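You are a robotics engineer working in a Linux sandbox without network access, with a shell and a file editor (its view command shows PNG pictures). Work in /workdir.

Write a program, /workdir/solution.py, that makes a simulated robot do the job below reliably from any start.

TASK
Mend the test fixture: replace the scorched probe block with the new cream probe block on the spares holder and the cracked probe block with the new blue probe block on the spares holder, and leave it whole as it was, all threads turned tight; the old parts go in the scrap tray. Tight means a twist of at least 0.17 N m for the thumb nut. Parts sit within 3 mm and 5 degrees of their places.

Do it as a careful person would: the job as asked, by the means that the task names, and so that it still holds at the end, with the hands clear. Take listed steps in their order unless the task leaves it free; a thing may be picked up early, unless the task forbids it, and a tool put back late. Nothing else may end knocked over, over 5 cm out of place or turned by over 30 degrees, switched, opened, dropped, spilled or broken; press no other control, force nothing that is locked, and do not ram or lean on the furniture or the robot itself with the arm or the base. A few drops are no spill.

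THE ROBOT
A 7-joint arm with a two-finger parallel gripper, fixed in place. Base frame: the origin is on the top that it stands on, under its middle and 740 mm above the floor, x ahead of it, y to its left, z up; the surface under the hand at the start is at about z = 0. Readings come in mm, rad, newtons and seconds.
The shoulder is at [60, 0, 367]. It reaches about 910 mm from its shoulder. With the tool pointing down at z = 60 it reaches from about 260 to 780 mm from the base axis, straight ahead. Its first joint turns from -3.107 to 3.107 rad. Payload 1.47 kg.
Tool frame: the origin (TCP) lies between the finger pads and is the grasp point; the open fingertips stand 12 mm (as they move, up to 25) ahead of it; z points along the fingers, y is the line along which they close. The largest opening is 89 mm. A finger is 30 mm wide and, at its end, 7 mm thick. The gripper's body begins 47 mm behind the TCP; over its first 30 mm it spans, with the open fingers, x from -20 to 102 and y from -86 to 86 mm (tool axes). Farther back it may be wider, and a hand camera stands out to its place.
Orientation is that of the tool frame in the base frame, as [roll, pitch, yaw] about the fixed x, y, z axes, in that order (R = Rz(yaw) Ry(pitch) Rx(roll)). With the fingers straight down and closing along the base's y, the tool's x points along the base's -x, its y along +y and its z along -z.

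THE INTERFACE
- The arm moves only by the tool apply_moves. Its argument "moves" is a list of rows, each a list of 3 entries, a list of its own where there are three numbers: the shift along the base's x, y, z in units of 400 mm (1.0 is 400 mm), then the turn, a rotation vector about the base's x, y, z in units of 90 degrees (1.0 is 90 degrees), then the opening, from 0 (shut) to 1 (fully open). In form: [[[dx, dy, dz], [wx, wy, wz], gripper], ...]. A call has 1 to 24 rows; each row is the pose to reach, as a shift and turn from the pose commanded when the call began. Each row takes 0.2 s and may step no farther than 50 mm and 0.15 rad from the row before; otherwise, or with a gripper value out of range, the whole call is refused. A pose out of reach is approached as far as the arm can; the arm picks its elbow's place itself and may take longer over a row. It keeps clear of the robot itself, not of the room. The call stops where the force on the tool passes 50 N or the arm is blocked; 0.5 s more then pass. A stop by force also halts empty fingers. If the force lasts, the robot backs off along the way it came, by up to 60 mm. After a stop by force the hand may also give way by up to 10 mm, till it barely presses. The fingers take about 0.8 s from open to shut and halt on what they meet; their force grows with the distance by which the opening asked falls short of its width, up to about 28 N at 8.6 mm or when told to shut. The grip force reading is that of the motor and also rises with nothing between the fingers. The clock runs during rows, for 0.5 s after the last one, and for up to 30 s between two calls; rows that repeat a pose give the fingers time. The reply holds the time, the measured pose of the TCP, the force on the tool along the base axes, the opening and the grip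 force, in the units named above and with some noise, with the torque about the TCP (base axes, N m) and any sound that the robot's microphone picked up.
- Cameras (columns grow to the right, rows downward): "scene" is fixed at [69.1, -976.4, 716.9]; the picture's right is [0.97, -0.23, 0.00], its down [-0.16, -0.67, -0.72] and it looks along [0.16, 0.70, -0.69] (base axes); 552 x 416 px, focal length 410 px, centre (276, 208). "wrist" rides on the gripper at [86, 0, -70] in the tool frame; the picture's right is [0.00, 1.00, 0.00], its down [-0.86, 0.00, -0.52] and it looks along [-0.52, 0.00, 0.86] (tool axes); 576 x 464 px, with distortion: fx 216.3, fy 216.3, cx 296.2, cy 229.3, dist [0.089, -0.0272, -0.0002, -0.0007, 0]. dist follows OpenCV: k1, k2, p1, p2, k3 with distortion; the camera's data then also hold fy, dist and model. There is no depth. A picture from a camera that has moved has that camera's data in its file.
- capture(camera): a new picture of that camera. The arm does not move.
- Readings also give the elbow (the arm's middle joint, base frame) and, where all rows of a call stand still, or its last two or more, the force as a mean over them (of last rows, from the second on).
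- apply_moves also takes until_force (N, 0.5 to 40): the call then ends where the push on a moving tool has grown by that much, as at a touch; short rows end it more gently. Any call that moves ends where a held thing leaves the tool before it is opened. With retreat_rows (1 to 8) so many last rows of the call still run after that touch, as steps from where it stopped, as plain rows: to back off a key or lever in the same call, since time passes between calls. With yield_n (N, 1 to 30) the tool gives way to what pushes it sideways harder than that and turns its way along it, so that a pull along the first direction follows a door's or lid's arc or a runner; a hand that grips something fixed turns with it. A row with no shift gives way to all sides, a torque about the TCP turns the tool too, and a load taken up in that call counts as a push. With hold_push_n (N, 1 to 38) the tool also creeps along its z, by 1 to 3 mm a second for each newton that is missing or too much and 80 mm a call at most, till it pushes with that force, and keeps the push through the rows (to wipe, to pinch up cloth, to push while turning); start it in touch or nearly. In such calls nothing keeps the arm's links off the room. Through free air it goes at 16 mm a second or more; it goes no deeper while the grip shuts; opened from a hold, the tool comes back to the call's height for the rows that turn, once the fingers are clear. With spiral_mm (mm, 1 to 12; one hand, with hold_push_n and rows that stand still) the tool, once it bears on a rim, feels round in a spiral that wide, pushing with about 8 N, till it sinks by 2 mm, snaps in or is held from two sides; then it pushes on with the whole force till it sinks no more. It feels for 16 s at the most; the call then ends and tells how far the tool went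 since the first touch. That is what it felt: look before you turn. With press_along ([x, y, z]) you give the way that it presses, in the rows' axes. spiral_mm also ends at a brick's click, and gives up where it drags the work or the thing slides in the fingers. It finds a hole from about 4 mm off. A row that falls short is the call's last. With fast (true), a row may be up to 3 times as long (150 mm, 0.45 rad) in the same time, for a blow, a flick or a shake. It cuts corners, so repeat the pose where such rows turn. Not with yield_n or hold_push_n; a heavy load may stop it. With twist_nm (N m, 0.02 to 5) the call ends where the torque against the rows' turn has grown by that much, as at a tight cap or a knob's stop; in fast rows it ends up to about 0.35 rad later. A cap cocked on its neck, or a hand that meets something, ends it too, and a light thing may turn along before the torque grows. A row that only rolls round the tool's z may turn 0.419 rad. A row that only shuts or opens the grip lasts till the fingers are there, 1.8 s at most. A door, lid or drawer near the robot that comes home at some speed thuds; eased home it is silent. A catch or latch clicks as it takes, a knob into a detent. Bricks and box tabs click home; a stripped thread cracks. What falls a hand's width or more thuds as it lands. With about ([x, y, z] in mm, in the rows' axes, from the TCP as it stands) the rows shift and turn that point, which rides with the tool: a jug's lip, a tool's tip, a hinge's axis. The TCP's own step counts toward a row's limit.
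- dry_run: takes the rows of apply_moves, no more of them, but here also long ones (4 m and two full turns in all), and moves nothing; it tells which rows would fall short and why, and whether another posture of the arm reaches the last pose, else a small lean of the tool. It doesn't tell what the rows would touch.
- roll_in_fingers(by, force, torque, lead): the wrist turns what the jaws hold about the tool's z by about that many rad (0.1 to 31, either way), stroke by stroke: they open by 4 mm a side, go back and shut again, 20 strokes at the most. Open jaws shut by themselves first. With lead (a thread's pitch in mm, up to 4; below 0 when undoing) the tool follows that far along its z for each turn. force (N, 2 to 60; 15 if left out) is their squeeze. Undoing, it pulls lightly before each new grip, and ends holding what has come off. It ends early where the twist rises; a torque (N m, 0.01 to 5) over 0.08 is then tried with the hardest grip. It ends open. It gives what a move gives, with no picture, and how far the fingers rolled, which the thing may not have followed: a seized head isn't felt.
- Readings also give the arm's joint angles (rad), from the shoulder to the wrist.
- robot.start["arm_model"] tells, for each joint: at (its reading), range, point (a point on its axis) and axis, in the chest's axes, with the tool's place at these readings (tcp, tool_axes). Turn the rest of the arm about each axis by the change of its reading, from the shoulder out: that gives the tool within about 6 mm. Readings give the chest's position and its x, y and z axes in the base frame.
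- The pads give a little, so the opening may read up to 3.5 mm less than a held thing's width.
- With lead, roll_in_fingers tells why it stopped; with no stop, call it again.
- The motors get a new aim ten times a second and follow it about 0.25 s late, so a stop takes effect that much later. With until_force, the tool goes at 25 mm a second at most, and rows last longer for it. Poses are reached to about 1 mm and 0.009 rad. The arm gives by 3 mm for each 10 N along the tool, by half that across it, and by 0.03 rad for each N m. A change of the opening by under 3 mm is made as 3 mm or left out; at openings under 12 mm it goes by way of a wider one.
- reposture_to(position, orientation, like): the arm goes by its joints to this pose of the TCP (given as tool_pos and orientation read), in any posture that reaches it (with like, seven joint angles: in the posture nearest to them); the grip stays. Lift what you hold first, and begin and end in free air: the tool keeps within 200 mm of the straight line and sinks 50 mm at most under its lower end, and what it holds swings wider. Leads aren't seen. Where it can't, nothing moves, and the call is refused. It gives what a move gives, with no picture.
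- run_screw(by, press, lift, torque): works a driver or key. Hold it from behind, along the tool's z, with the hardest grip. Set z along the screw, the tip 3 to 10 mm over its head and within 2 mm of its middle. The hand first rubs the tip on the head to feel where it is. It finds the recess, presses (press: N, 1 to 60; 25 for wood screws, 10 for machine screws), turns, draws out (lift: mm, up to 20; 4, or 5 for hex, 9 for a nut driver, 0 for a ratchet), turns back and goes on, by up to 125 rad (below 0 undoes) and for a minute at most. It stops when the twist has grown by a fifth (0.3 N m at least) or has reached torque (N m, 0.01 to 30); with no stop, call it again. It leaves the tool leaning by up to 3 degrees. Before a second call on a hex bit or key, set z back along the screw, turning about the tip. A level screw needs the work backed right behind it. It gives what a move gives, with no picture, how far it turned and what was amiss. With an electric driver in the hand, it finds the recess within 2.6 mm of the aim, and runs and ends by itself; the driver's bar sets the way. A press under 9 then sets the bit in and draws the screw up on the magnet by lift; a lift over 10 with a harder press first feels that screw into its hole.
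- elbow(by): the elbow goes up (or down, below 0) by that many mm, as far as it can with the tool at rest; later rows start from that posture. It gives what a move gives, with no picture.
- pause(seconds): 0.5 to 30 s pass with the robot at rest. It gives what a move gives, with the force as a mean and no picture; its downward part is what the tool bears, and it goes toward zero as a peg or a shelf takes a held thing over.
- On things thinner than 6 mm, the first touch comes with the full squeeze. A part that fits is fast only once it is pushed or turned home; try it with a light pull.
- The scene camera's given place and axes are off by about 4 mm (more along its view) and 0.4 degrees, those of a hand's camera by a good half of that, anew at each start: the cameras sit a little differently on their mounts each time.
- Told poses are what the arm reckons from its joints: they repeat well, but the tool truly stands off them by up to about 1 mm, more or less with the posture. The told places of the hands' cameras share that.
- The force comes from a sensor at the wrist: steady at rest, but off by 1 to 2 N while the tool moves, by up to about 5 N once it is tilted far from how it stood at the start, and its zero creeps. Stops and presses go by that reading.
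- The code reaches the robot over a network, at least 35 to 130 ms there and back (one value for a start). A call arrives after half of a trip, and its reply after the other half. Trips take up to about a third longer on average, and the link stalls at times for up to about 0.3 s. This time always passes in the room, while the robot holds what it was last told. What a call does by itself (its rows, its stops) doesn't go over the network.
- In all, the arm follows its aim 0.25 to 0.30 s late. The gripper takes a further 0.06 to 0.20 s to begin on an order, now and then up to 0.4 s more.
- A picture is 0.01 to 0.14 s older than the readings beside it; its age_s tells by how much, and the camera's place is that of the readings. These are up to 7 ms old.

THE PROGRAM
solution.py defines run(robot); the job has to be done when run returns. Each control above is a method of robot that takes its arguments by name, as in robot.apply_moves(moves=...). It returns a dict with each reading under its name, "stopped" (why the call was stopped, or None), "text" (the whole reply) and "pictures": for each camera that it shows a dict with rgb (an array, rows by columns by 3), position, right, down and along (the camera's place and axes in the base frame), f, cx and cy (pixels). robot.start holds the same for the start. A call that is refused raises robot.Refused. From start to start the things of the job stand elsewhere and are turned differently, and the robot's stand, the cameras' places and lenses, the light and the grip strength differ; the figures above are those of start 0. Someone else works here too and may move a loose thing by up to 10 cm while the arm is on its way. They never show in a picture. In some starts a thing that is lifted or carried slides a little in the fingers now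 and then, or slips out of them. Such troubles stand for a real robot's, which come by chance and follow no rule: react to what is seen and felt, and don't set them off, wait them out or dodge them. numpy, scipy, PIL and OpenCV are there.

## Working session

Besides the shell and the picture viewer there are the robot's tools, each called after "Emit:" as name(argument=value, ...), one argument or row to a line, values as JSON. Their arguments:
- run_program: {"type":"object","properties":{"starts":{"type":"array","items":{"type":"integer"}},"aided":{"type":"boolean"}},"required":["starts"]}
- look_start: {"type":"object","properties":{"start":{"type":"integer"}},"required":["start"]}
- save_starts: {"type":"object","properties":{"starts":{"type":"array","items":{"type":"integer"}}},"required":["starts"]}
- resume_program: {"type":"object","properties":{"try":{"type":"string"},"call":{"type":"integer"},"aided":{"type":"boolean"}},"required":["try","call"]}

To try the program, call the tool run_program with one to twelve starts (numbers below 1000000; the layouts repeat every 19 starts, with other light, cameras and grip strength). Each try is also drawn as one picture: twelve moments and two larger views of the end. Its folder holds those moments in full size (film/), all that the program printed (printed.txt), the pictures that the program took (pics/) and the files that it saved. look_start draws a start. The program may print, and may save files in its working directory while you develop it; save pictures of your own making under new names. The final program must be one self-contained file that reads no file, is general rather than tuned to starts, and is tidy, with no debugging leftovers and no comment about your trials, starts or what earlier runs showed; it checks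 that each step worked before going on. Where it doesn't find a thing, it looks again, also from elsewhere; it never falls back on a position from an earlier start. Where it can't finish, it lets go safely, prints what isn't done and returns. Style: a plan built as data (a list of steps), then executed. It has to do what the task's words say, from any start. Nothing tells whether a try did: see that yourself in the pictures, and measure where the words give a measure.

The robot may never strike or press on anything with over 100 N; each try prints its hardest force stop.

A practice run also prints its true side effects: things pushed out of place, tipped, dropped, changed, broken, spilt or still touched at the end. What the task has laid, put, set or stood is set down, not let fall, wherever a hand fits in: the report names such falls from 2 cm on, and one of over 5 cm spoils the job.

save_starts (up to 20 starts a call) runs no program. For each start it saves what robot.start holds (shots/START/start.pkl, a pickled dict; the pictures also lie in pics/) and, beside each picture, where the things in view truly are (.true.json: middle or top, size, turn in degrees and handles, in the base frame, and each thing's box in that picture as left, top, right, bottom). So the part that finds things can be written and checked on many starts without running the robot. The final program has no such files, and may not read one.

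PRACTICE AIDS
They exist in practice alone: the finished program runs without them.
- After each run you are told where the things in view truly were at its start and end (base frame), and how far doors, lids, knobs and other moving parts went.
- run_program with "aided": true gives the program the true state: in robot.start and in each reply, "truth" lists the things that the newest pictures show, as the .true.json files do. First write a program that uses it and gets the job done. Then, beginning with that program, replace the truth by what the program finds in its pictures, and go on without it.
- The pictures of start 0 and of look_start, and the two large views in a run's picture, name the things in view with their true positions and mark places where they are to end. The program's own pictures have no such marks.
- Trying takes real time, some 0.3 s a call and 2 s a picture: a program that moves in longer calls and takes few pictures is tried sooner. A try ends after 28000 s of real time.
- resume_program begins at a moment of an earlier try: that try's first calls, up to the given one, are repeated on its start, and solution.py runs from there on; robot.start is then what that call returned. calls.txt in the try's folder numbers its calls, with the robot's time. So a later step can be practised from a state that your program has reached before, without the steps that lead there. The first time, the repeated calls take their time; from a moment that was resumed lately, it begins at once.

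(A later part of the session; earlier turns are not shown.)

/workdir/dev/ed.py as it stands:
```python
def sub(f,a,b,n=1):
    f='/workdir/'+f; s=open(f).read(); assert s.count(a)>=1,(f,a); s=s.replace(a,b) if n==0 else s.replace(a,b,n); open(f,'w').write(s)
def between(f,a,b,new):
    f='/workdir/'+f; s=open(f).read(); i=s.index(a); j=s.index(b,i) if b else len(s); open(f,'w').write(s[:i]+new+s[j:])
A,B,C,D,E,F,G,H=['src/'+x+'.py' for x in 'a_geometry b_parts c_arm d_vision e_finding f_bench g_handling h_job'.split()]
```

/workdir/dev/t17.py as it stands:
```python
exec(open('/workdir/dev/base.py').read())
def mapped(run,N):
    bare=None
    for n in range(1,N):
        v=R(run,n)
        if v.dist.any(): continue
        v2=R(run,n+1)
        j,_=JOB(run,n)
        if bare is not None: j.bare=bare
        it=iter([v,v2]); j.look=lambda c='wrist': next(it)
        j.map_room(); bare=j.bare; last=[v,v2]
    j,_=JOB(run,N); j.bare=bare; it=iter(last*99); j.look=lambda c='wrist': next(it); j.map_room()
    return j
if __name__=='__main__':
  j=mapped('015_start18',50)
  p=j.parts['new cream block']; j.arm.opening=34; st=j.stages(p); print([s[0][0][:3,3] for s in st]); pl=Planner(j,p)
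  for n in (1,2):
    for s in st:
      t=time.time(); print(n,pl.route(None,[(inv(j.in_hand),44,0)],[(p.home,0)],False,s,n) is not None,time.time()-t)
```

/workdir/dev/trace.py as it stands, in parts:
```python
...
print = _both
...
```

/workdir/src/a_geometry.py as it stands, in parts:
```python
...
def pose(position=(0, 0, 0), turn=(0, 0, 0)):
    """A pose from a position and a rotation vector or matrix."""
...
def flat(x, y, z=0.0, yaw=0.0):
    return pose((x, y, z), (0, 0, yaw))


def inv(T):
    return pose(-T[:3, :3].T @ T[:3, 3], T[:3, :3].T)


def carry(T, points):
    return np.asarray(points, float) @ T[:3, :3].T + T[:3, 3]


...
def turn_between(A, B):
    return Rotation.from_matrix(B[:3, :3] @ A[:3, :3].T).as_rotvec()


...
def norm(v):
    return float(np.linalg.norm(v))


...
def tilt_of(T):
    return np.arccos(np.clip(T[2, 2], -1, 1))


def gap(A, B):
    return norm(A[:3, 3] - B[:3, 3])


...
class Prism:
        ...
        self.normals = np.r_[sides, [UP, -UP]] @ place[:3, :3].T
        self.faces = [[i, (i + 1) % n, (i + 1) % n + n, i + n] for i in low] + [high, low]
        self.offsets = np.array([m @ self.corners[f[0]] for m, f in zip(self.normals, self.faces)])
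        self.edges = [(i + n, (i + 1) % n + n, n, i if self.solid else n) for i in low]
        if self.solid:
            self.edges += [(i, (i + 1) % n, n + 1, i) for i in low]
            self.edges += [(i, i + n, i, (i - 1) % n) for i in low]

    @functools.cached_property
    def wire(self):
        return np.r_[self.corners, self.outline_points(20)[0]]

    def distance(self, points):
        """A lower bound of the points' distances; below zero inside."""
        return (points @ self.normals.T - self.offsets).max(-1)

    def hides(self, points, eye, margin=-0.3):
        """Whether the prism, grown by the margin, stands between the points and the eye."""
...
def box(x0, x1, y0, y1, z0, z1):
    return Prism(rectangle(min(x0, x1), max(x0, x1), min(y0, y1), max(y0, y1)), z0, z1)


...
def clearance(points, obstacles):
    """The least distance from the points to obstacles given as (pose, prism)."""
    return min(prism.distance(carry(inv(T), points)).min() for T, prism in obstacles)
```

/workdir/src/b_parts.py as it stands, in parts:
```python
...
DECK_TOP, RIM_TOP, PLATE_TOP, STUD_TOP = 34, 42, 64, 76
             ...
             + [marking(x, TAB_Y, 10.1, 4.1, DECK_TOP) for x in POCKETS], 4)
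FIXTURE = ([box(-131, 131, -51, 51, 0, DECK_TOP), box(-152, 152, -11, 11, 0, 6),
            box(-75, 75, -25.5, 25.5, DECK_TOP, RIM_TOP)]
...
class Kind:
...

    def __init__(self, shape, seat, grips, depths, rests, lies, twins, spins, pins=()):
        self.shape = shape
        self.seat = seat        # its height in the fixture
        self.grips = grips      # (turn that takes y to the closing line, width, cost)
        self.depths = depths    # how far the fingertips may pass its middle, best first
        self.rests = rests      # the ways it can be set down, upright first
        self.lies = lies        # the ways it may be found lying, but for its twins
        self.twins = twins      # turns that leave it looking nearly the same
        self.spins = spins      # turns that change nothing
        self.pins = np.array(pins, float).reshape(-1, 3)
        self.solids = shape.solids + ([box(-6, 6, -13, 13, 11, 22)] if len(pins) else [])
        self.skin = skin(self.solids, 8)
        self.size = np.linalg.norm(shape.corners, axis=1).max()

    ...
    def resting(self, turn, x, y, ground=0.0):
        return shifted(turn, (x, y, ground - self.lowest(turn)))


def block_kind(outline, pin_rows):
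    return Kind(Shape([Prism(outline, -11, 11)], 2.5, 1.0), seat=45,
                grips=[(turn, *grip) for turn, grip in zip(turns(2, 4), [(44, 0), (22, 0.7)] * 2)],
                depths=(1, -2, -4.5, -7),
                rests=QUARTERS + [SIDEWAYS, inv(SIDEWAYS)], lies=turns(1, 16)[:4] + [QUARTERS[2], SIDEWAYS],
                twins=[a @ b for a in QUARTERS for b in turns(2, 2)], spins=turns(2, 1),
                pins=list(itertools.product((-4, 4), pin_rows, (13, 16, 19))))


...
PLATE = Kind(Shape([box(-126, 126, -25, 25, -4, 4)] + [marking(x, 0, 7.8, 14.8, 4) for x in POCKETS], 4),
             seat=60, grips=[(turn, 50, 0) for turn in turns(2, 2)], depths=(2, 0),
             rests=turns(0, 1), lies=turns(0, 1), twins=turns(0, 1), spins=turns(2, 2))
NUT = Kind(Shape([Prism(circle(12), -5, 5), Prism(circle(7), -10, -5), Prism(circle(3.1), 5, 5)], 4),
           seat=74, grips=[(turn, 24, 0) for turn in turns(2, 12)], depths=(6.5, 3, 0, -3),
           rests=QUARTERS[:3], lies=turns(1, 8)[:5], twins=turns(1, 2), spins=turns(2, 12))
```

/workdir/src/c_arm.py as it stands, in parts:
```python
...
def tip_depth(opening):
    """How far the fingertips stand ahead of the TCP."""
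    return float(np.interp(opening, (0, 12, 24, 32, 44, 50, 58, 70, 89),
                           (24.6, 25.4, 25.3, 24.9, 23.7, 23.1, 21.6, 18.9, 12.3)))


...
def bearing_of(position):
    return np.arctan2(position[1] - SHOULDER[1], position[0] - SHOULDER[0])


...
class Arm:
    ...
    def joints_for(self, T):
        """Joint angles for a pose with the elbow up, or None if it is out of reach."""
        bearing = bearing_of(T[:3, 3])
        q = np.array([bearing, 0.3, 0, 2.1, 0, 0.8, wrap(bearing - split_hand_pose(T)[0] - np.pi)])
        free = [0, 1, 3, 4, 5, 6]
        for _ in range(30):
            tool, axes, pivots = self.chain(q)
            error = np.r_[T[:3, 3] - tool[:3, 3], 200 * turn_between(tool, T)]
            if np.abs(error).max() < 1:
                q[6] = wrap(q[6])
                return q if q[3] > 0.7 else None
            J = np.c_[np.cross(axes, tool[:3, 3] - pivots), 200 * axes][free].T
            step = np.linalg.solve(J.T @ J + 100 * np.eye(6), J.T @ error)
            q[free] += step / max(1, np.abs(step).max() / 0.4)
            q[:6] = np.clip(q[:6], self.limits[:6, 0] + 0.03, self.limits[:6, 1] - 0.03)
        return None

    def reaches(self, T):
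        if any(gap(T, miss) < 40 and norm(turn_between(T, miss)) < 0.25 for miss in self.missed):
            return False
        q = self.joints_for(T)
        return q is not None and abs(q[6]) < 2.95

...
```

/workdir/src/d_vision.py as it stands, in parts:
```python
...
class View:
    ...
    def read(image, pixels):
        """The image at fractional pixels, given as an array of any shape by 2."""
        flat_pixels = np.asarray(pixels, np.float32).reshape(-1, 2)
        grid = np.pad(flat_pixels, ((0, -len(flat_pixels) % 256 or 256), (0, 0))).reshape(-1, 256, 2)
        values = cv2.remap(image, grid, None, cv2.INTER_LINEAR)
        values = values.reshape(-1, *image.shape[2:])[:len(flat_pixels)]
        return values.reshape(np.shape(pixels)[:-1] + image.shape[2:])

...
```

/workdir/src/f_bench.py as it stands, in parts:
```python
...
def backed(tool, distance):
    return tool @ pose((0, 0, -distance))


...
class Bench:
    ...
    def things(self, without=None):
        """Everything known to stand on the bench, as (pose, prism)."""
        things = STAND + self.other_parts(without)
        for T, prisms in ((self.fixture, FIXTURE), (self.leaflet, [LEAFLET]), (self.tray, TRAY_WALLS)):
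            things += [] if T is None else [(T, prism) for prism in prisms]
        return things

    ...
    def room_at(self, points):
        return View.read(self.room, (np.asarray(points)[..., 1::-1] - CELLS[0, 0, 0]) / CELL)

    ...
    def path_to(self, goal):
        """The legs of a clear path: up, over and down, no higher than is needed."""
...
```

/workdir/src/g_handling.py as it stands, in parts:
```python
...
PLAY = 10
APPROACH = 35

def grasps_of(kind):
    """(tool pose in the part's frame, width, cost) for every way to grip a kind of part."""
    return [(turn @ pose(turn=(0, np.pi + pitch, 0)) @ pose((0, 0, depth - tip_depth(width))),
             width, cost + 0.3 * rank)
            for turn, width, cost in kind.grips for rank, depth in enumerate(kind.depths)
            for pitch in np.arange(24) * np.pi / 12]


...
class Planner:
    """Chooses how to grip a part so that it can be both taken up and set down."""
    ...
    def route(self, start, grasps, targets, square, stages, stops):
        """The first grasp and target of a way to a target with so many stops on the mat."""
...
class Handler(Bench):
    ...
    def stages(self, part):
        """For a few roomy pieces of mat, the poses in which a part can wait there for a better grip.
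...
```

View /workdir/pics/a.png

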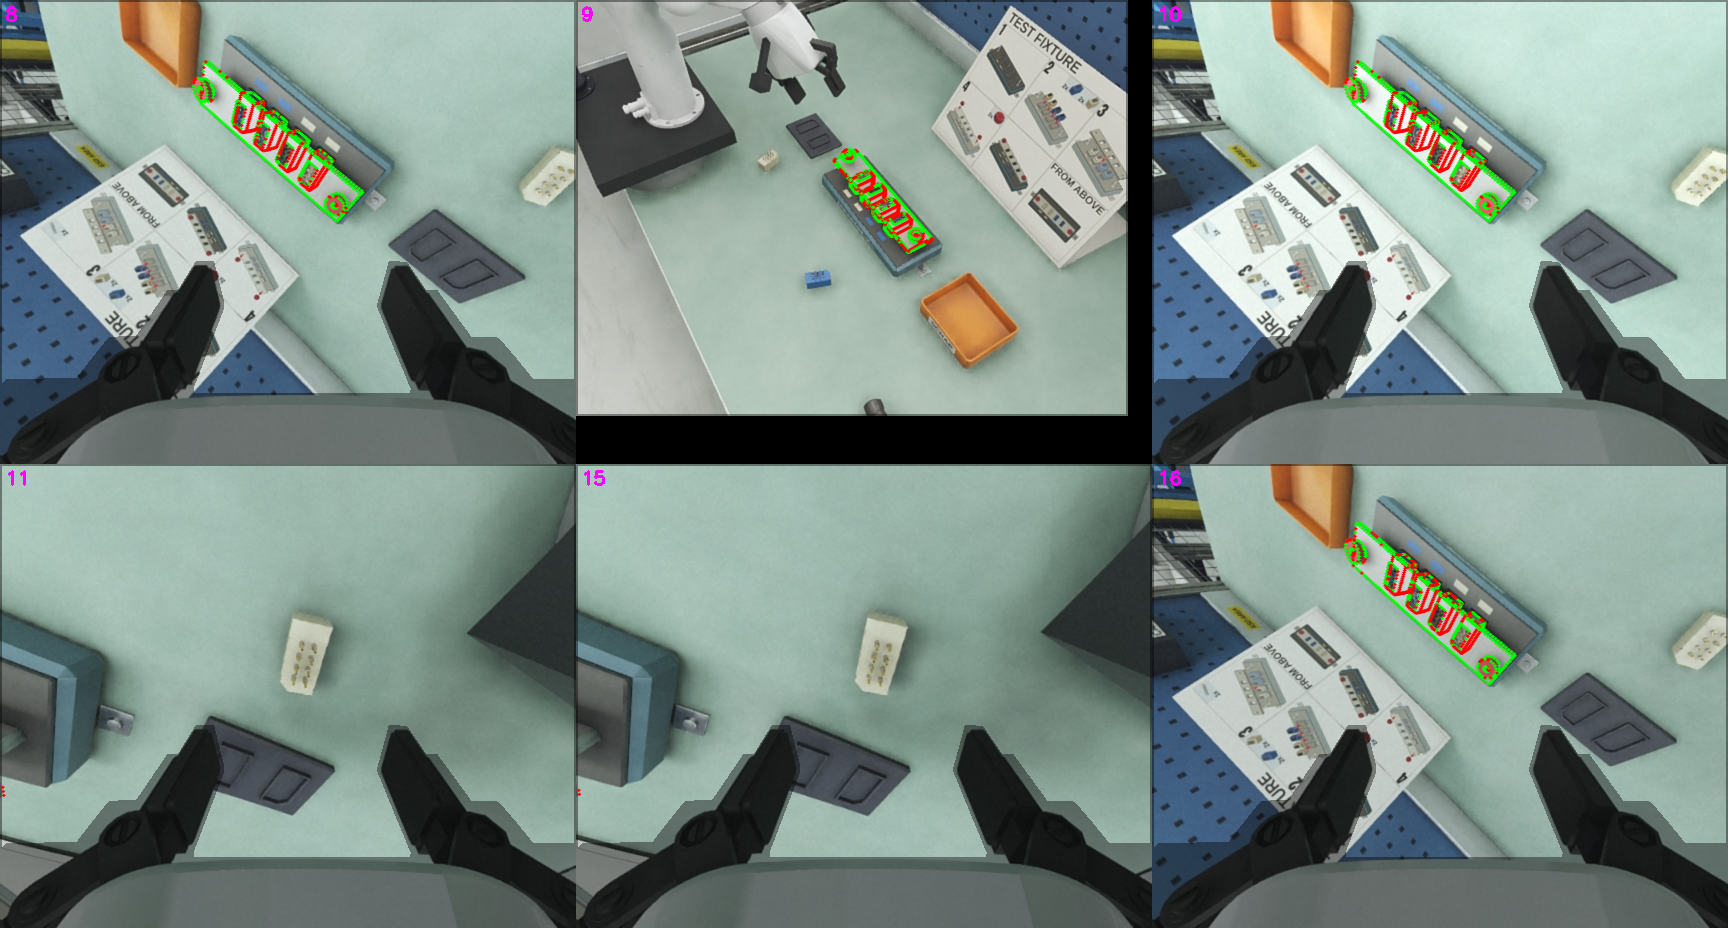

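```bash
cd /workdir; cat > /tmp/e.py <<'EOF'
exec(open('/workdir/dev/ed.py').read())
sub(B,'box(-131, 131, -51, 51, 0, DECK_TOP), box(-152, 152, -11, 11, 0, 6)','box(-136, 136, -56, 56, 0, DECK_TOP), box(-155, 155, -11, 11, 0, 6)')
sub(B,'grips, depths, rests,','grips, depths, offsets, rests,')
sub(B,'''        self.rests = rests ''','''        self.offsets = offsets  # how far the fingers may stand beside its middle
        self.rests = rests ''')
sub(B,'depths=(1, -2, -4.5, -7),','depths=(1, -2, -4.5, -7), offsets=(0, 8, -8, 15, -15),')
sub(B,'depths=(2, 0),','depths=(2, 0), offsets=(0, 25, -25),')
sub(B,'depths=(6.5, 3, 0, -3),','depths=(6.5, 3, 0, -3), offsets=(0, 8, -8),')
between(G,'    return [(turn @ pose(turn=(0, np.pi + pitch','\n\n\ndef awk','''    return [(turn @ pose(turn=(0, np.pi + pitch, 0)) @ pose((offset, 0, depth - tip_depth(width))),
             width, cost + 0.3 * rank + 1.5 * abs(offset) / max(kind.offsets))
            for turn, width, cost in kind.grips for rank, depth in enumerate(kind.depths)
            for offset in kind.offsets for pitch in np.arange(24) * np.pi / 12]''')
sub(G,'def grasps_of(kind):','@functools.cache\ndef grasps_of(kind):')
sub(C,'+ 0.03, self.limits[:6, 1] - 0.03)','+ 0.07, self.limits[:6, 1] - 0.07)')
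sub(C,'''        if any(gap(T, miss) < 40 and norm(turn_between(T, miss)) < 0.25 for miss in self.missed):
            return False
''','')
sub(C,'''        bearing = bearing_of(T[:3, 3])
        q = np.array''','''        if any(gap(T, miss) < 30 and norm(turn_between(T, miss)) < 0.25 for miss in self.missed):
            return None
        bearing = bearing_of(T[:3, 3])
        q = np.array''')
EOF
python /tmp/e.py; cat > dev/t24.py <<'EOF'
exec(open('/workdir/dev/t17.py').read().split("if __name__")[0])
import os,re
rng=np.random.default_rng(int(sys.argv[1])); N=int(sys.argv[2])
runs=[r for r in sorted(os.listdir('/workdir/runs')) if r[:3] in ('018','022','023')]
for run in runs[int(sys.argv[1])%2::2]:
    m=re.search(r'p(\d+)\] Done: put the scorched',open(f'/workdir/runs/{run}/trace.txt').read()); j=mapped(run,int(m.group(1)))
    j.parts['scorched block'].pose=j.tray@flat(-25,0,15); j.held=None; j.arm.opening=54
    p=j.parts['new cream block']; res=[]
    for k in range(N):
        while True:
            c=carry(j.fixture,(rng.uniform(-400,60),rng.uniform(-230,200),0)); rest=p.kind.rests[rng.choice(6,p=[.6,.12,.04,.12,.06,.06])]
            T=p.kind.resting(flat(0,0,0,rng.uniform(0,7))@rest,*c[:2]); cl=clearance(carry(T,p.kind.skin),j.things(p))
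            if cl>-1 and (cl<6 or k%2) and 200<norm(c[:2])<700 and j.room_at(c)+50*(cl<6)>0: break
        p.pose=T; p.lost=False; t=time.time(); pl=Planner(j,p); tg=[(p.home,0)]
        n=0; r=pl.route(T,pl.grasps,tg,False,[],0)
        if not r:
            st=j.stages(p)
            for n in (1,2,3):
                r=next(filter(None,(pl.route(T,pl.grasps,tg,False,s,n) for s in st)),None)
                if r: break
        ok=r is not None
        if ok: j.arm.opening=r[0][1]+PLAY; ok=j.path_to(backed(T@r[0][0],APPROACH)) is not None
        res.append(f"{n if ok else 'X'}({time.time()-t:.0f})")
        if not ok:
            near=min(j.things(p),key=lambda s:clearance(carry(T,p.kind.skin),[s]))
            print('   fail',run,'route' if r is None else 'path','base',T[:2,3],'r',round(norm(T[:2,3])),'fix',(inv(j.fixture)@T)[:3,3],'tilt',round(np.degrees(tilt_of(T))),'yaxis',(inv(j.fixture)@T)[:3,1],'cl',round(cl),np.ptp(near[1].corners,axis=0),flush=True)
    print(run,*res,flush=True)
EOF
(timeout 560 python dev/t24.py 0 8 > /tmp/o0 2>&1 & timeout 560 python dev/t24.py 1 8 > /tmp/o1 2>&1; wait); cat /tmp/o0 /tmp/o1
```

```text
018_start0 0(2) 1(10) 1(14) 0(1) 0(0) 0(0) 1(12) 0(1)
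018_start18 0(0) 0(0) 0(0) 0(0) 1(2) 0(0) 0(0) 0(0)
022_start23 0(0) 1(8) 0(3) 1(4) 1(6) 1(5) 0(0) 0(0)
   fail 022_start28 route base [226.68 -85.31] r 242 fix [-229.34 -210.2    22.  ] tilt 90 yaxis [-0. -0. -1.] cl 0 [22. 44. 22.]
   fail 022_start28 route base [600.49 -59.82] r 603 fix [16.81 72.27 11.  ] tilt 0 yaxis [-0.95  0.3   0.  ] cl -1 [272. 112.  34.]
022_start28 0(0) X(3) 0(0) 0(1) X(4) 0(1) 1(3) 0(0)
022_start34 0(1) 1(11) 0(1) 0(1) 0(0) 1(23) 0(0) 0(1)
   fail 023_start22 route base [154.77 188.71] r 244 fix [-245.33 -123.04   22.  ] tilt 90 yaxis [ 0. -0.  1.] cl 3 [290. 352. 102.]
023_start22 1(8) 1(2) X(2) 0(0) 1(4) 0(0) 0(0) 0(0)
023_start26 0(0) 0(0) 0(1) 0(0) 0(0) 0(0) 0(0) 0(0)
   fail 023_start29 route base [ 443.24 -317.01] r 545 fix [-82.41 183.71  11.  ] tilt 90 yaxis [ 0.07 -1.    0.  ] cl 3 [424. 197. 268.]
023_start29 0(0) 0(0) X(2) 1(31) 0(0) 0(0) 0(0) 0(0)
   fail 023_start32 route base [   1.69 -208.52] r 209 fix [-351.17  -56.82   11.  ] tilt 90 yaxis [-0.24  0.97 -0.  ] cl 44 [290. 352. 102.]
023_start32 1(1) X(3) 1(2) 0(0) 0(1) 1(10) 0(0) 1(2)
   fail 023_start35 route base [180.41 106.91] r 210 fix [-269.61 -152.58   11.  ] tilt 90 yaxis [1.   0.04 0.  ] cl 18 [290. 352. 102.]
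   fail 023_start35 route base [486.45 377.31] r 616 fix [ 36.87 117.33  11.  ] tilt 90 yaxis [0.28 0.96 0.  ] cl 1 [424. 197. 268.]
023_start35 0(0) X(3) X(2) 0(0) 0(0) 0(0) 0(1) 0(0)
   fail 018_start1 route base [ 55.27 236.27] r 243 fix [-264.19  134.21   11.  ] tilt 0 yaxis [ 0.41 -0.91  0.  ] cl 5 [290. 352. 102.]
018_start1 0(0) 1(7) 0(0) 1(5) 0(0) 1(4) X(5) 0(0)
   fail 022_start21 route base [489.55  69.38] r 494 fix [-3.82 84.92 11.  ] tilt 90 yaxis [-0.33 -0.94  0.  ] cl 5 [272. 112.  34.]
022_start21 X(3) 0(0) 0(0) 0(0) 1(5) 0(0) 0(1) 1(2)
   fail 022_start25 route base [ 435.4  -237.75] r 496 fix [-73.67  80.98  11.  ] tilt 90 yaxis [-0.44 -0.9   0.  ] cl 0 [272. 112.  34.]
   fail 022_start25 route base [ 545.23 -226.74] r 590 fix [ -3.67 166.32  22.  ] tilt 90 yaxis [ 0. -0.  1.] cl 9 [424. 197. 268.]
022_start25 X(2) 1(4) 0(0) 0(0) 0(0) 1(5) 0(0) X(3)
   fail 022_start31 route base [ 228.95 -289.41] r 369 fix [-111.05  -80.27   11.  ] tilt 90 yaxis [-0.58 -0.82 -0.  ] cl 0 [272. 112.  34.]
022_start31 0(1) 0(1) X(3) 1(3) 2(3) 0(0) 2(6) 0(1)
   fail 023_start21 route base [219.48  75.32] r 232 fix [-198.71 -102.02   11.  ] tilt 0 yaxis [ 0.77 -0.64  0.  ] cl 5 [22. 44. 22.]
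023_start21 1(2) 0(0) 1(6) 0(0) X(5) 1(4) 0(2) 0(0)
   fail 023_start24 route base [159.08 177.76] r 239 fix [-362.95  -70.4    11.  ] tilt 0 yaxis [ 0.94 -0.33  0.  ] cl 0 [290. 352. 102.]
023_start24 0(0) 0(0) X(4) 0(1) 0(1) 0(1) 1(5) 0(1)
023_start27 0(0) 0(0) 1(3) 0(0) 0(1) 0(0) 0(0) 0(0)
   fail 023_start30 route base [164.24 307.29] r 348 fix [-166.13  190.87   11.  ] tilt 0 yaxis [-0.9  -0.43 -0.  ] cl 0 [424. 197. 268.]
   fail 023_start30 route base [177.37 135.94] r 223 fix [-278.11   60.5    22.  ] tilt 90 yaxis [ 0. -0. -1.] cl 19 [290. 352. 102.]
023_start30 0(1) 0(0) X(4) X(2) 0(0) 0(0) 0(9) 1(27)
023_start33 1(12) 1(5) 0(0) 0(0) 2(13) 1(5) 0(1) 1(13)
023_start36 0(0) 1(5) 2(4) 1(9) 0(1) 0(1) 0(1) 0(1)
```

```bash
cd /workdir; ls; ls src dev; wc -l src/*.py; cat dev/mk.sh
```

```text
dev
pics
runs
shots
solution.py
src
start0
tab.py
dev:
base.py
collect.py
e1.py
e2.py
e3.py
e4.py
e5.py
e6.py
e7.py
e8.py
ed.py
kin.py
lib0.py
mk.sh
mos.py
show.py
t1.py
t10.py
t11.py
t12.py
t13.py
t14.py
t15.py
t16.py
t17.py
t18.py
t19.py
t2.py
t20.py
t21.py
t22.py
t23.py
t24.py
t3.py
t4.py
t5.py
t6.py
t7.py
t8.py
t9.py
tr.sh
trace.py
v0.py

src:
a_geometry.py
b_parts.py
c_arm.py
d_vision.py
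e_finding.py
f_bench.py
g_handling.py
h_job.py
  175 src/a_geometry.py
  105 src/b_parts.py
  240 src/c_arm.py
  224 src/d_vision.py
  178 src/e_finding.py
  265 src/f_bench.py
  223 src/g_handling.py
  312 src/h_job.py
 1722 total
#!/bin/bash
cd /workdir; cat src/*.py > solution.py; for f in "$@"; do cat dev/$f.py >> solution.py; done; python -c "exec(open('solution.py').read().replace(\"open('trace.txt', 'w')\",'None'))" && wc -l solution.py
```

```bash
cd /workdir; cat src/a_geometry.py src/b_parts.py src/c_arm.py
```

```text
"""Mend the test fixture: swap its two damaged probe blocks for the new ones.

Lengths are in mm, angles in rad, and poses are 4x4 matrices in the base frame.
The fixture's frame lies on the table under its middle, with x along the row of
pockets toward the blue end and y away from the colour tabs.
"""
import copy
import functools
import itertools

import cv2
import numpy as np
from scipy.spatial.transform import Rotation

UP = np.array([0.0, 0.0, 1.0])


class Trouble(Exception):
    """Something did not work; the step may be tried again from a fresh look."""


# ------------------------------------------------------------------ geometry

def pose(position=(0, 0, 0), turn=(0, 0, 0)):
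    """A pose from a position and a rotation vector or matrix."""
    T = np.eye(4)
    turn = np.asarray(turn, float)
    T[:3, :3] = turn if turn.ndim == 2 else cv2.Rodrigues(turn)[0]
    T[:3, 3] = position
    return T


def flat(x, y, z=0.0, yaw=0.0):
    return pose((x, y, z), (0, 0, yaw))


def inv(T):
    return pose(-T[:3, :3].T @ T[:3, 3], T[:3, :3].T)


def carry(T, points):
    return np.asarray(points, float) @ T[:3, :3].T + T[:3, 3]


def shifted(T, by):
    return pose(by) @ T


def turned(T, turn, about=None):
    """T turned by a base-frame rotation vector about a point (its origin if none)."""
    about = T[:3, 3] if about is None else np.asarray(about, float)
    return pose(about, turn) @ pose(-about) @ T


def turn_between(A, B):
    return Rotation.from_matrix(B[:3, :3] @ A[:3, :3].T).as_rotvec()


def swing(a, b):
    """The smallest rotation vector that takes direction a to direction b."""
    axis = np.cross(a, b)
    return unit(axis) * np.arctan2(norm(axis), np.dot(a, b))


def norm(v):
    return float(np.linalg.norm(v))


def unit(v):
    return np.asarray(v, float) / max(norm(v), 1e-9)


def wrap(angle):
    return (angle + np.pi) % (2 * np.pi) - np.pi


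def yaw_of(T):
    return np.arctan2(T[1, 0], T[0, 0])


def tilt_of(T):
    return np.arccos(np.clip(T[2, 2], -1, 1))


def gap(A, B):
    return norm(A[:3, 3] - B[:3, 3])


def nearest(T, turns, like):
    """T after that one of the turns which leaves it most like another pose."""
    return min((T @ turn for turn in turns), key=lambda other: norm(turn_between(other, like)))


def hand_pose(position, heading, lean=(0, 0, 0)):
    """Fingers down, the camera looking along heading, then leant by a rotation vector."""
    return turned(flat(*position, heading) @ pose(turn=(0, np.pi, 0)), lean)


def rectangle(x0, x1, y0, y1):
    return [(x0, y0), (x1, y0), (x1, y1), (x0, y1)]


def circle(radius, x=0.0, y=0.0, sides=20):
    angles = np.arange(sides) * 2 * np.pi / sides
    return np.c_[x + radius * np.cos(angles), y + radius * np.sin(angles)]


class Prism:
    """A convex upright prism; with no height, a marking on a surface that faces up."""

    def __init__(self, outline, bottom, top, place=np.eye(4)):
        outline = np.array(outline, float)
        n = len(outline)
        along = np.roll(outline, -1, 0) - outline
        sides = np.c_[along[:, 1], -along[:, 0], np.zeros(n)]
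        sides /= np.linalg.norm(sides, axis=1)[:, None]
        low, high = np.arange(n), np.arange(n) + n
        self.solid = top > bottom
        self.corners = carry(place, np.r_[np.c_[outline, np.full(n, bottom)],
                                          np.c_[outline, np.full(n, top)]])
        self.normals = np.r_[sides, [UP, -UP]] @ place[:3, :3].T
        self.faces = [[i, (i + 1) % n, (i + 1) % n + n, i + n] for i in low] + [high, low]
        self.offsets = np.array([m @ self.corners[f[0]] for m, f in zip(self.normals, self.faces)])
        self.edges = [(i + n, (i + 1) % n + n, n, i if self.solid else n) for i in low]
        if self.solid:
            self.edges += [(i, (i + 1) % n, n + 1, i) for i in low]
            self.edges += [(i, i + n, i, (i - 1) % n) for i in low]

    def wire(self):
        return np.r_[self.corners, self.outline_points(20)[0]]

    def distance(self, points):
        """A lower bound of the points' distances; below zero inside."""
        return (points @ self.normals.T - self.offsets).max(-1)

    def hides(self, points, eye, margin=-0.3):
        """Whether the prism, grown by the margin, stands between the points and the eye."""
        out = points @ self.normals.T - self.offsets - margin
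        rate = (eye - points) @ self.normals.T
        t = -out / np.where(np.abs(rate) < 1e-9, 1e-9, rate)
        enter = np.where(rate < 0, t, 0).max(1)
        leave = np.where(rate >= 0, t, 1).min(1)
        return np.maximum(enter, 0) < np.minimum(leave, 1)

    def outline_points(self, spacing):
        """Points along the edges: place, direction, and the two faces that meet there."""
        rows = []
        for i, j, a, b in self.edges:
            step = self.corners[j] - self.corners[i]
            count = max(1, round(norm(step) / spacing))
            rows += [(*(self.corners[i] + step * (k + 0.5) / count), *unit(step), a, b)
                     for k in range(count)]
        rows = np.array(rows)
        return rows[:, :3], rows[:, 3:6], rows[:, 6:].astype(int)


def box(x0, x1, y0, y1, z0, z1):
    return Prism(rectangle(min(x0, x1), max(x0, x1), min(y0, y1), max(y0, y1)), z0, z1)


def skin(prisms, spacing):
    """Points over the prisms' edges and faces, for clearance checks."""
    points = []
    for prism in prisms:
        points += [prism.corners, prism.outline_points(spacing)[0],
                   [prism.corners[face].mean(0) for face in prism.faces]]
    return np.concatenate(points)


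def clearance(points, obstacles):
    """The least distance from the points to obstacles given as (pose, prism)."""
    return min(prism.distance(carry(inv(T), points)).min() for T, prism in obstacles)


# ----------------------------------------------------------------- the parts

class Shape:
    """Prisms that move as one, with points along their edges to fit pictures by."""

    def __init__(self, prisms, spacing, radius=0.0):
        self.radius = radius
        self.solids = [prism for prism in prisms if prism.solid]
        parts = [prism.outline_points(spacing) for prism in prisms]
        self.points = np.concatenate([part[0] for part in parts])
        self.directions = np.concatenate([part[1] for part in parts])
        self.sides = np.concatenate([prism.normals[part[2]] for prism, part in zip(prisms, parts)])
        cosine = (self.sides[:, 0] * self.sides[:, 1]).sum(1)
        self.rounded = (cosine > 0.9) & (cosine < 0.999)
        self.corners = np.concatenate([prism.corners for prism in self.solids])
        self.skin = skin(self.solids, 3 * spacing)
        self.probes = 0.93 * self.skin[::len(self.skin) // 50 + 1]

    def at(self, T):
        return [(T, prism) for prism in self.solids]

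    def seen_points(self, eye, outline):
        """The edge points as they appear from the eye, given the radius the edges are rounded to."""
        middle, across = self.sides.sum(1), np.cross(self.directions, eye - self.points)
        bulge = np.where(outline[:, None], across * (across * middle).sum(1)[:, None], middle)
        bulge /= np.linalg.norm(bulge, axis=1)[:, None] + 1e-9
        return self.points + self.radius * (bulge - 2 * middle / (middle ** 2).sum(1)[:, None])


def marking(x, y, half_x, half_y, z):
    return box(x - half_x, x + half_x, y - half_y, y + half_y, z, z)


def turns(axis, count):
    return [pose(turn=np.eye(3)[axis] * 2 * np.pi * k / count) for k in range(count)]


POCKETS = (-60, -20, 20, 60)
STUDS = (-112, 112)
DECK_TOP, RIM_TOP, PLATE_TOP, STUD_TOP = 34, 42, 64, 76
TAB_Y = -36
TRAY_FLOOR = 4
PITCH = 1.0

TABLE = (np.eye(4), box(-2000, 2000, -2000, 2000, -100, 0))
DECK = Shape([box(-129, 129, -49, 49, 31.5, DECK_TOP)]
             + [marking(x, TAB_Y, 10.1, 4.1, DECK_TOP) for x in POCKETS], 4)
FIXTURE = ([box(-136, 136, -56, 56, 0, DECK_TOP), box(-155, 155, -11, 11, 0, 6),
            box(-75, 75, -25.5, 25.5, DECK_TOP, RIM_TOP)]
           + [Prism(circle(radius, x, sides=8), DECK_TOP, top)
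              for x in STUDS for radius, top in ((7, 56), (3.5, STUD_TOP))])
TRAY = Shape([box(-64, 64, -54, 54, 0, 35)], 6, 1.0)
TRAY_WALLS = ([box(side * 61, side * 65, -55, 55, 0, 35) for side in (-1, 1)]
              + [box(-65, 65, side * 51, side * 55, 0, 35) for side in (-1, 1)])
LEAFLET_FACE = Shape([Prism(rectangle(-210, 210, 0, 297), -0.5, 0.5, pose(turn=(1.103, 0, 0)))], 10)
LEAFLET = Prism([(-2, 0), (195, 0), (195, 268), (132, 268)], -212, 212,
                pose(turn=np.array([[0, 0, 1], [1, 0, 0], [0, 1, 0]])))
SIDEWAYS = pose(turn=(np.pi / 2, 0, 0))
QUARTERS = turns(1, 4)


class Kind:
    """What is known of a kind of part, in a frame at the middle of what the fingers grip."""

    def __init__(self, shape, seat, grips, depths, offsets, rests, lies, twins, spins, pins=()):
        self.shape = shape
        self.seat = seat        # its height in the fixture
        self.grips = grips      # (turn that takes y to the closing line, width, cost)
        self.depths = depths    # how far the fingertips may pass its middle, best first
        self.offsets = offsets  # how far the fingers may stand beside its middle
        self.rests = rests      # the ways it can be set down, upright first
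        self.lies = lies        # the ways it may be found lying, but for its twins
        self.twins = twins      # turns that leave it looking nearly the same
        self.spins = spins      # turns that change nothing
        self.pins = np.array(pins, float).reshape(-1, 3)
        self.solids = shape.solids + ([box(-6, 6, -13, 13, 11, 22)] if len(pins) else [])
        self.skin = skin(self.solids, 8)
        self.size = np.linalg.norm(shape.corners, axis=1).max()

    def lowest(self, T):
        return carry(T, self.skin)[:, 2].min()

    def resting(self, turn, x, y, ground=0.0):
        return shifted(turn, (x, y, ground - self.lowest(turn)))


def block_kind(outline, pin_rows):
    return Kind(Shape([Prism(outline, -11, 11)], 2.5, 1.0), seat=45,
                grips=[(turn, *grip) for turn, grip in zip(turns(2, 4), [(44, 0), (22, 0.7)] * 2)],
                depths=(1, -2, -4.5, -7), offsets=(0, 8, -8, 15, -15),
                rests=QUARTERS + [SIDEWAYS, inv(SIDEWAYS)], lies=turns(1, 16)[:4] + [QUARTERS[2], SIDEWAYS],
                twins=[a @ b for a in QUARTERS for b in turns(2, 2)], spins=turns(2, 1),
                pins=list(itertools.product((-4, 4), pin_rows, (13, 16, 19))))


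BLOCKS = {"cream": block_kind([(-11, -22), (11, -22), (11, 16), (5, 22), (-11, 22)], (-11, -3.7, 3.7, 11)),
          "blue": block_kind([(-11, -22), (11, -22), (11, 22), (-5, 22), (-11, 16)], (-9, 0, 9))}
PLATE = Kind(Shape([box(-126, 126, -25, 25, -4, 4)] + [marking(x, 0, 7.8, 14.8, 4) for x in POCKETS], 4),
             seat=60, grips=[(turn, 50, 0) for turn in turns(2, 2)], depths=(2, 0), offsets=(0, 25, -25),
             rests=turns(0, 1), lies=turns(0, 1), twins=turns(0, 1), spins=turns(2, 2))
NUT = Kind(Shape([Prism(circle(12), -5, 5), Prism(circle(7), -10, -5), Prism(circle(3.1), 5, 5)], 4),
           seat=74, grips=[(turn, 24, 0) for turn in turns(2, 12)], depths=(6.5, 3, 0, -3), offsets=(0, 8, -8),
           rests=QUARTERS[:3], lies=turns(1, 8)[:5], twins=turns(1, 2), spins=turns(2, 12))


# ------------------------------------------------------------------- the arm

FULL_OPENING = 88.8
STROKE = 4.0
SHOULDER = np.array([60.0, 0.0])
WRIST_CAMERA = np.array([86.0, 0.0, -70.0])
STAND = [(np.eye(4), prism) for prism in (
    box(-150, 140, -140, 212, 0, 102),
    Prism(circle(68, *SHOULDER, sides=12), 100, 430),
    Prism(circle(40, -120, 168, sides=8), 100, 900))]
HAND_BODY = [box(-22, 22, -86, 86, -100, -47), box(-40, 40, -55, 55, -150, -62),
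             box(58, 104, -25, 25, -105, -47), box(30, 80, -15, 15, -165, -100),
             box(-72, -35, -28, 28, -165, -95), box(-50, 50, -50, 50, -300, -150)]
HAND_BODY_SKIN = skin(HAND_BODY, 25)


def tip_depth(opening):
    """How far the fingertips stand ahead of the TCP."""
    return float(np.interp(opening, (0, 12, 24, 32, 44, 50, 58, 70, 89),
                           (24.6, 25.4, 25.3, 24.9, 23.7, 23.1, 21.6, 18.9, 12.3)))


def fingers(opening):
    tip, half = tip_depth(opening), opening / 2
    steps = ((15, 6.5, 18, 0), (15, 11, 40, 18), (18, 17, 52, 40), (18, 36, 72, 52))
    return [box(-x, x, side * half, side * (half + thick), tip - back, tip - front)
            for x, thick, back, front in steps for side in (-1, 1)]


@functools.lru_cache(maxsize=64)
def hand_skin(opening):
    return np.r_[skin(fingers(opening), 8), HAND_BODY_SKIN]


def bearing_of(position):
    return np.arctan2(position[1] - SHOULDER[1], position[0] - SHOULDER[0])


def split_hand_pose(T):
    """Heading and lean, as hand_pose takes them."""
    lean = swing(-UP, T[:3, 2])
    upright = turned(T, -lean)
    return np.arctan2(-upright[1, 0], -upright[0, 0]), lean


class Arm:
    """Moves the tool through absolute poses and keeps the latest readings."""

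    def __init__(self, robot):
        self.robot = robot
        self.reading = robot.start
        self.opening = min(FULL_OPENING, self.width)
        model, chest = robot.start["arm_model"], np.array(robot.start["chest position"])
        self.rest, self.limits = np.array(model["at"]), np.array(model["range"])
        self.axes = np.array([unit(axis) for axis in model["axis"]])
        self.pivots = np.array(model["point"]) + chest
        self.rest_pose = pose(np.array(model["tcp"]) + chest, np.array(model["tool_axes"]).T)
        self.missed = []
        self.resync()

    @property
    def tool(self):
        turn = Rotation.from_euler("xyz", self.reading["orientation"]).as_matrix()
        return pose(self.reading["tool_pos"], turn)

    @property
    def width(self):
        return self.reading["gripper_width"]

    @property
    def joints(self):
        return np.array(self.reading["joint angles"])

    def resync(self):
        """Take the measured pose as the commanded one; later readings refine it."""
        self.aim, self.trust = self.tool, 1

    def chain(self, q):
        """The tool's pose and the joints' axes and pivots at the given joint angles."""
        link, axes, pivots = np.eye(4), [], []
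        for axis, pivot, angle in zip(self.axes, self.pivots, q - self.rest):
            axes.append(link[:3, :3] @ axis)
            pivots.append(carry(link, pivot))
            link = link @ pose(pivot, axis * angle) @ pose(-pivot)
        return link @ self.rest_pose, np.array(axes), np.array(pivots)

    def links(self):
        """The arm as stout bars between its joints, as (pose, prism)."""
        tool, _, pivots = self.chain(self.joints)
        ends = np.r_[pivots[1::2], [tool[:3, 3]]]
        return [(pose(a, swing(UP, b - a)), box(-90, 90, -90, 90, -70, norm(b - a) + 40))
                for a, b in zip(ends, ends[1:])]

    def joints_for(self, T):
        """Joint angles for a pose with the elbow up, or None if it is out of reach."""
        if any(gap(T, miss) < 30 and norm(turn_between(T, miss)) < 0.25 for miss in self.missed):
            return None
        bearing = bearing_of(T[:3, 3])
        q = np.array([bearing, 0.3, 0, 2.1, 0, 0.8, wrap(bearing - split_hand_pose(T)[0] - np.pi)])
        free = [0, 1, 3, 4, 5, 6]
        for _ in range(30):
            tool, axes, pivots = self.chain(q)
            error = np.r_[T[:3, 3] - tool[:3, 3], 200 * turn_between(tool, T)]
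            if np.abs(error).max() < 1:
                q[6] = wrap(q[6])
                return q if q[3] > 0.7 else None
            J = np.c_[np.cross(axes, tool[:3, 3] - pivots), 200 * axes][free].T
            step = np.linalg.solve(J.T @ J + 100 * np.eye(6), J.T @ error)
            q[free] += step / max(1, np.abs(step).max() / 0.4)
            q[:6] = np.clip(q[:6], self.limits[:6, 0] + 0.07, self.limits[:6, 1] - 0.07)
        return None

    def reaches(self, T):
        q = self.joints_for(T)
        return q is not None and abs(q[6]) < 2.95

    def rows(self, poses):
        return [[((T[:3, 3] - self.aim[:3, 3]) / 400).tolist(),
                 (turn_between(self.aim, T) / (np.pi / 2)).tolist(),
                 float(self.opening / FULL_OPENING)] for T in poses]

    def follow(self, poses, **options):
        """Go through the poses; returns why the arm stopped short, or None."""
        for first in range(0, len(poses), 20):
            part = poses[first:first + 20]
            self.reading = self.robot.apply_moves(moves=self.rows(part), **options)
            if self.reading["stopped"] or gap(self.tool, part[-1]) > 8:
                self.resync()
                return self.reading["stopped"] or "it ended elsewhere"
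            self.aim = part[-1]
        self.trust += 1
        self.aim = turned(shifted(self.aim, (self.tool - self.aim)[:3, 3] / self.trust),
                          turn_between(self.aim, self.tool) / self.trust)
        return None

    def line_to(self, goal, step):
        shift, turn = goal[:3, 3] - self.aim[:3, 3], turn_between(self.aim, goal)
        count = int(max(norm(shift) / step, norm(turn) / 0.12)) + 1
        return [shifted(turned(self.aim, turn * k / count), shift * k / count)
                for k in range(1, count + 1)]

    def go(self, poses):
        """A move through free air that has to arrive."""
        stop = self.follow(poses + poses[-1:])
        if stop:
            if "force" not in stop and "left the tool" not in stop:
                self.missed.append(poses[-1])
            raise Trouble(f"a move did not arrive: {stop}")

    def move(self, goal, step=20):
        self.go(self.line_to(goal, step))

    def feel(self, goal, force, slack, step=3):
        """Go straight toward the goal; False if something stops the tool more than slack short.

        The force reading wavers in motion, so a stop counts only when it comes twice at one place.
        """
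        short = np.inf
        while gap(self.tool, goal) < short - 1.5:
            short = gap(self.tool, goal)
            stop = self.follow(self.line_to(goal, step) + [goal], until_force=force)
            if stop and "left the tool" in stop:
                raise Trouble("the part left the fingers")
            if not stop or gap(self.tool, goal) < slack:
                return True
        return False

    def set_opening(self, opening):
        self.opening = min(opening, FULL_OPENING)
        self.follow([self.aim] * 3)

    def call(self, control, **arguments):
        """Use one of the robot's own routines."""
        self.reading = getattr(self.robot, control)(**arguments)
        self.resync()
        return self.reading

    def stroke(self, place, sense, torque):
        """Wind the open hand back about the vertical through a place, then grip and turn.

        The stroke stays well inside the wrist's range. Returns why it ended early, if it did.
        """
        start = hand_pose(place, bearing_of(place) - np.pi + sense * STROKE / 2)
        legs = self.legs_through([(start, 0)])
        if legs is None:
            raise Trouble("the hand cannot wind back")
        self.go(legs[0])
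        if gap(self.tool, start) > 2:
            raise Trouble("the hand is off the stud")
        self.call("roll_in_fingers", by=sense * STROKE, force=20, torque=torque, lead=sense * PITCH)
        self.opening = self.width
        return self.reading["stopped"] or ""

    def sweep(self, start, goal, roll, inward):
        """Poses that swing round the shoulder to the goal, and the wrist's roll there.

        Midway the hand is drawn in by up to the given distance.
        """
        def coordinates(T):
            heading, lean = split_hand_pose(T)
            radius = norm(T[:2, 3] - SHOULDER)
            return np.array([radius, bearing_of(T[:3, 3]), T[2, 3], heading, *lean])

        if np.allclose(start, goal):
            return [goal], roll
        joints = self.joints_for(goal)
        if joints is None:
            return None, roll
        a = coordinates(start)
        change = coordinates(goal) - a
        unwound = change[1] - (joints[6] - roll)
        change[3] = unwound + wrap(change[3] - unwound)
        length = norm([abs(change[0]) + np.pi * inward, change[1] * (a[0] + max(change[0], 0)), change[2]])
        count = int(max(length / 35, (abs(change[3]) + norm(change[4:])) / 0.13)) + 1
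        poses = []
        for k in range(1, count + 1):
            radius, bearing, z, heading, *lean = a + change * k / count
            radius -= np.clip(radius - 250, 0, inward) * np.sin(np.pi * k / count)
            xy = SHOULDER + radius * np.array([np.cos(bearing), np.sin(bearing)])
            poses.append(hand_pose((*xy, z), heading, lean))
        return poses, joints[6]

    def legs_through(self, stops):
        """The legs from here through stops given as (pose, inward), or None if out of reach."""
        legs, start, roll = [], self.aim, self.joints[6]
        for stop, inward in stops:
            leg, roll = self.sweep(start, stop, roll, inward)
            start = stop
            if leg is None:
                return None
            legs.append(leg)
        return legs

    def raise_elbow(self):
        bearing = bearing_of(self.aim[:3, 3])
        aside = (np.array(self.reading["elbow"][:2]) - SHOULDER) @ (-np.sin(bearing), np.cos(bearing))
        if abs(aside) > 70:
            self.call("elbow", by=200)
```

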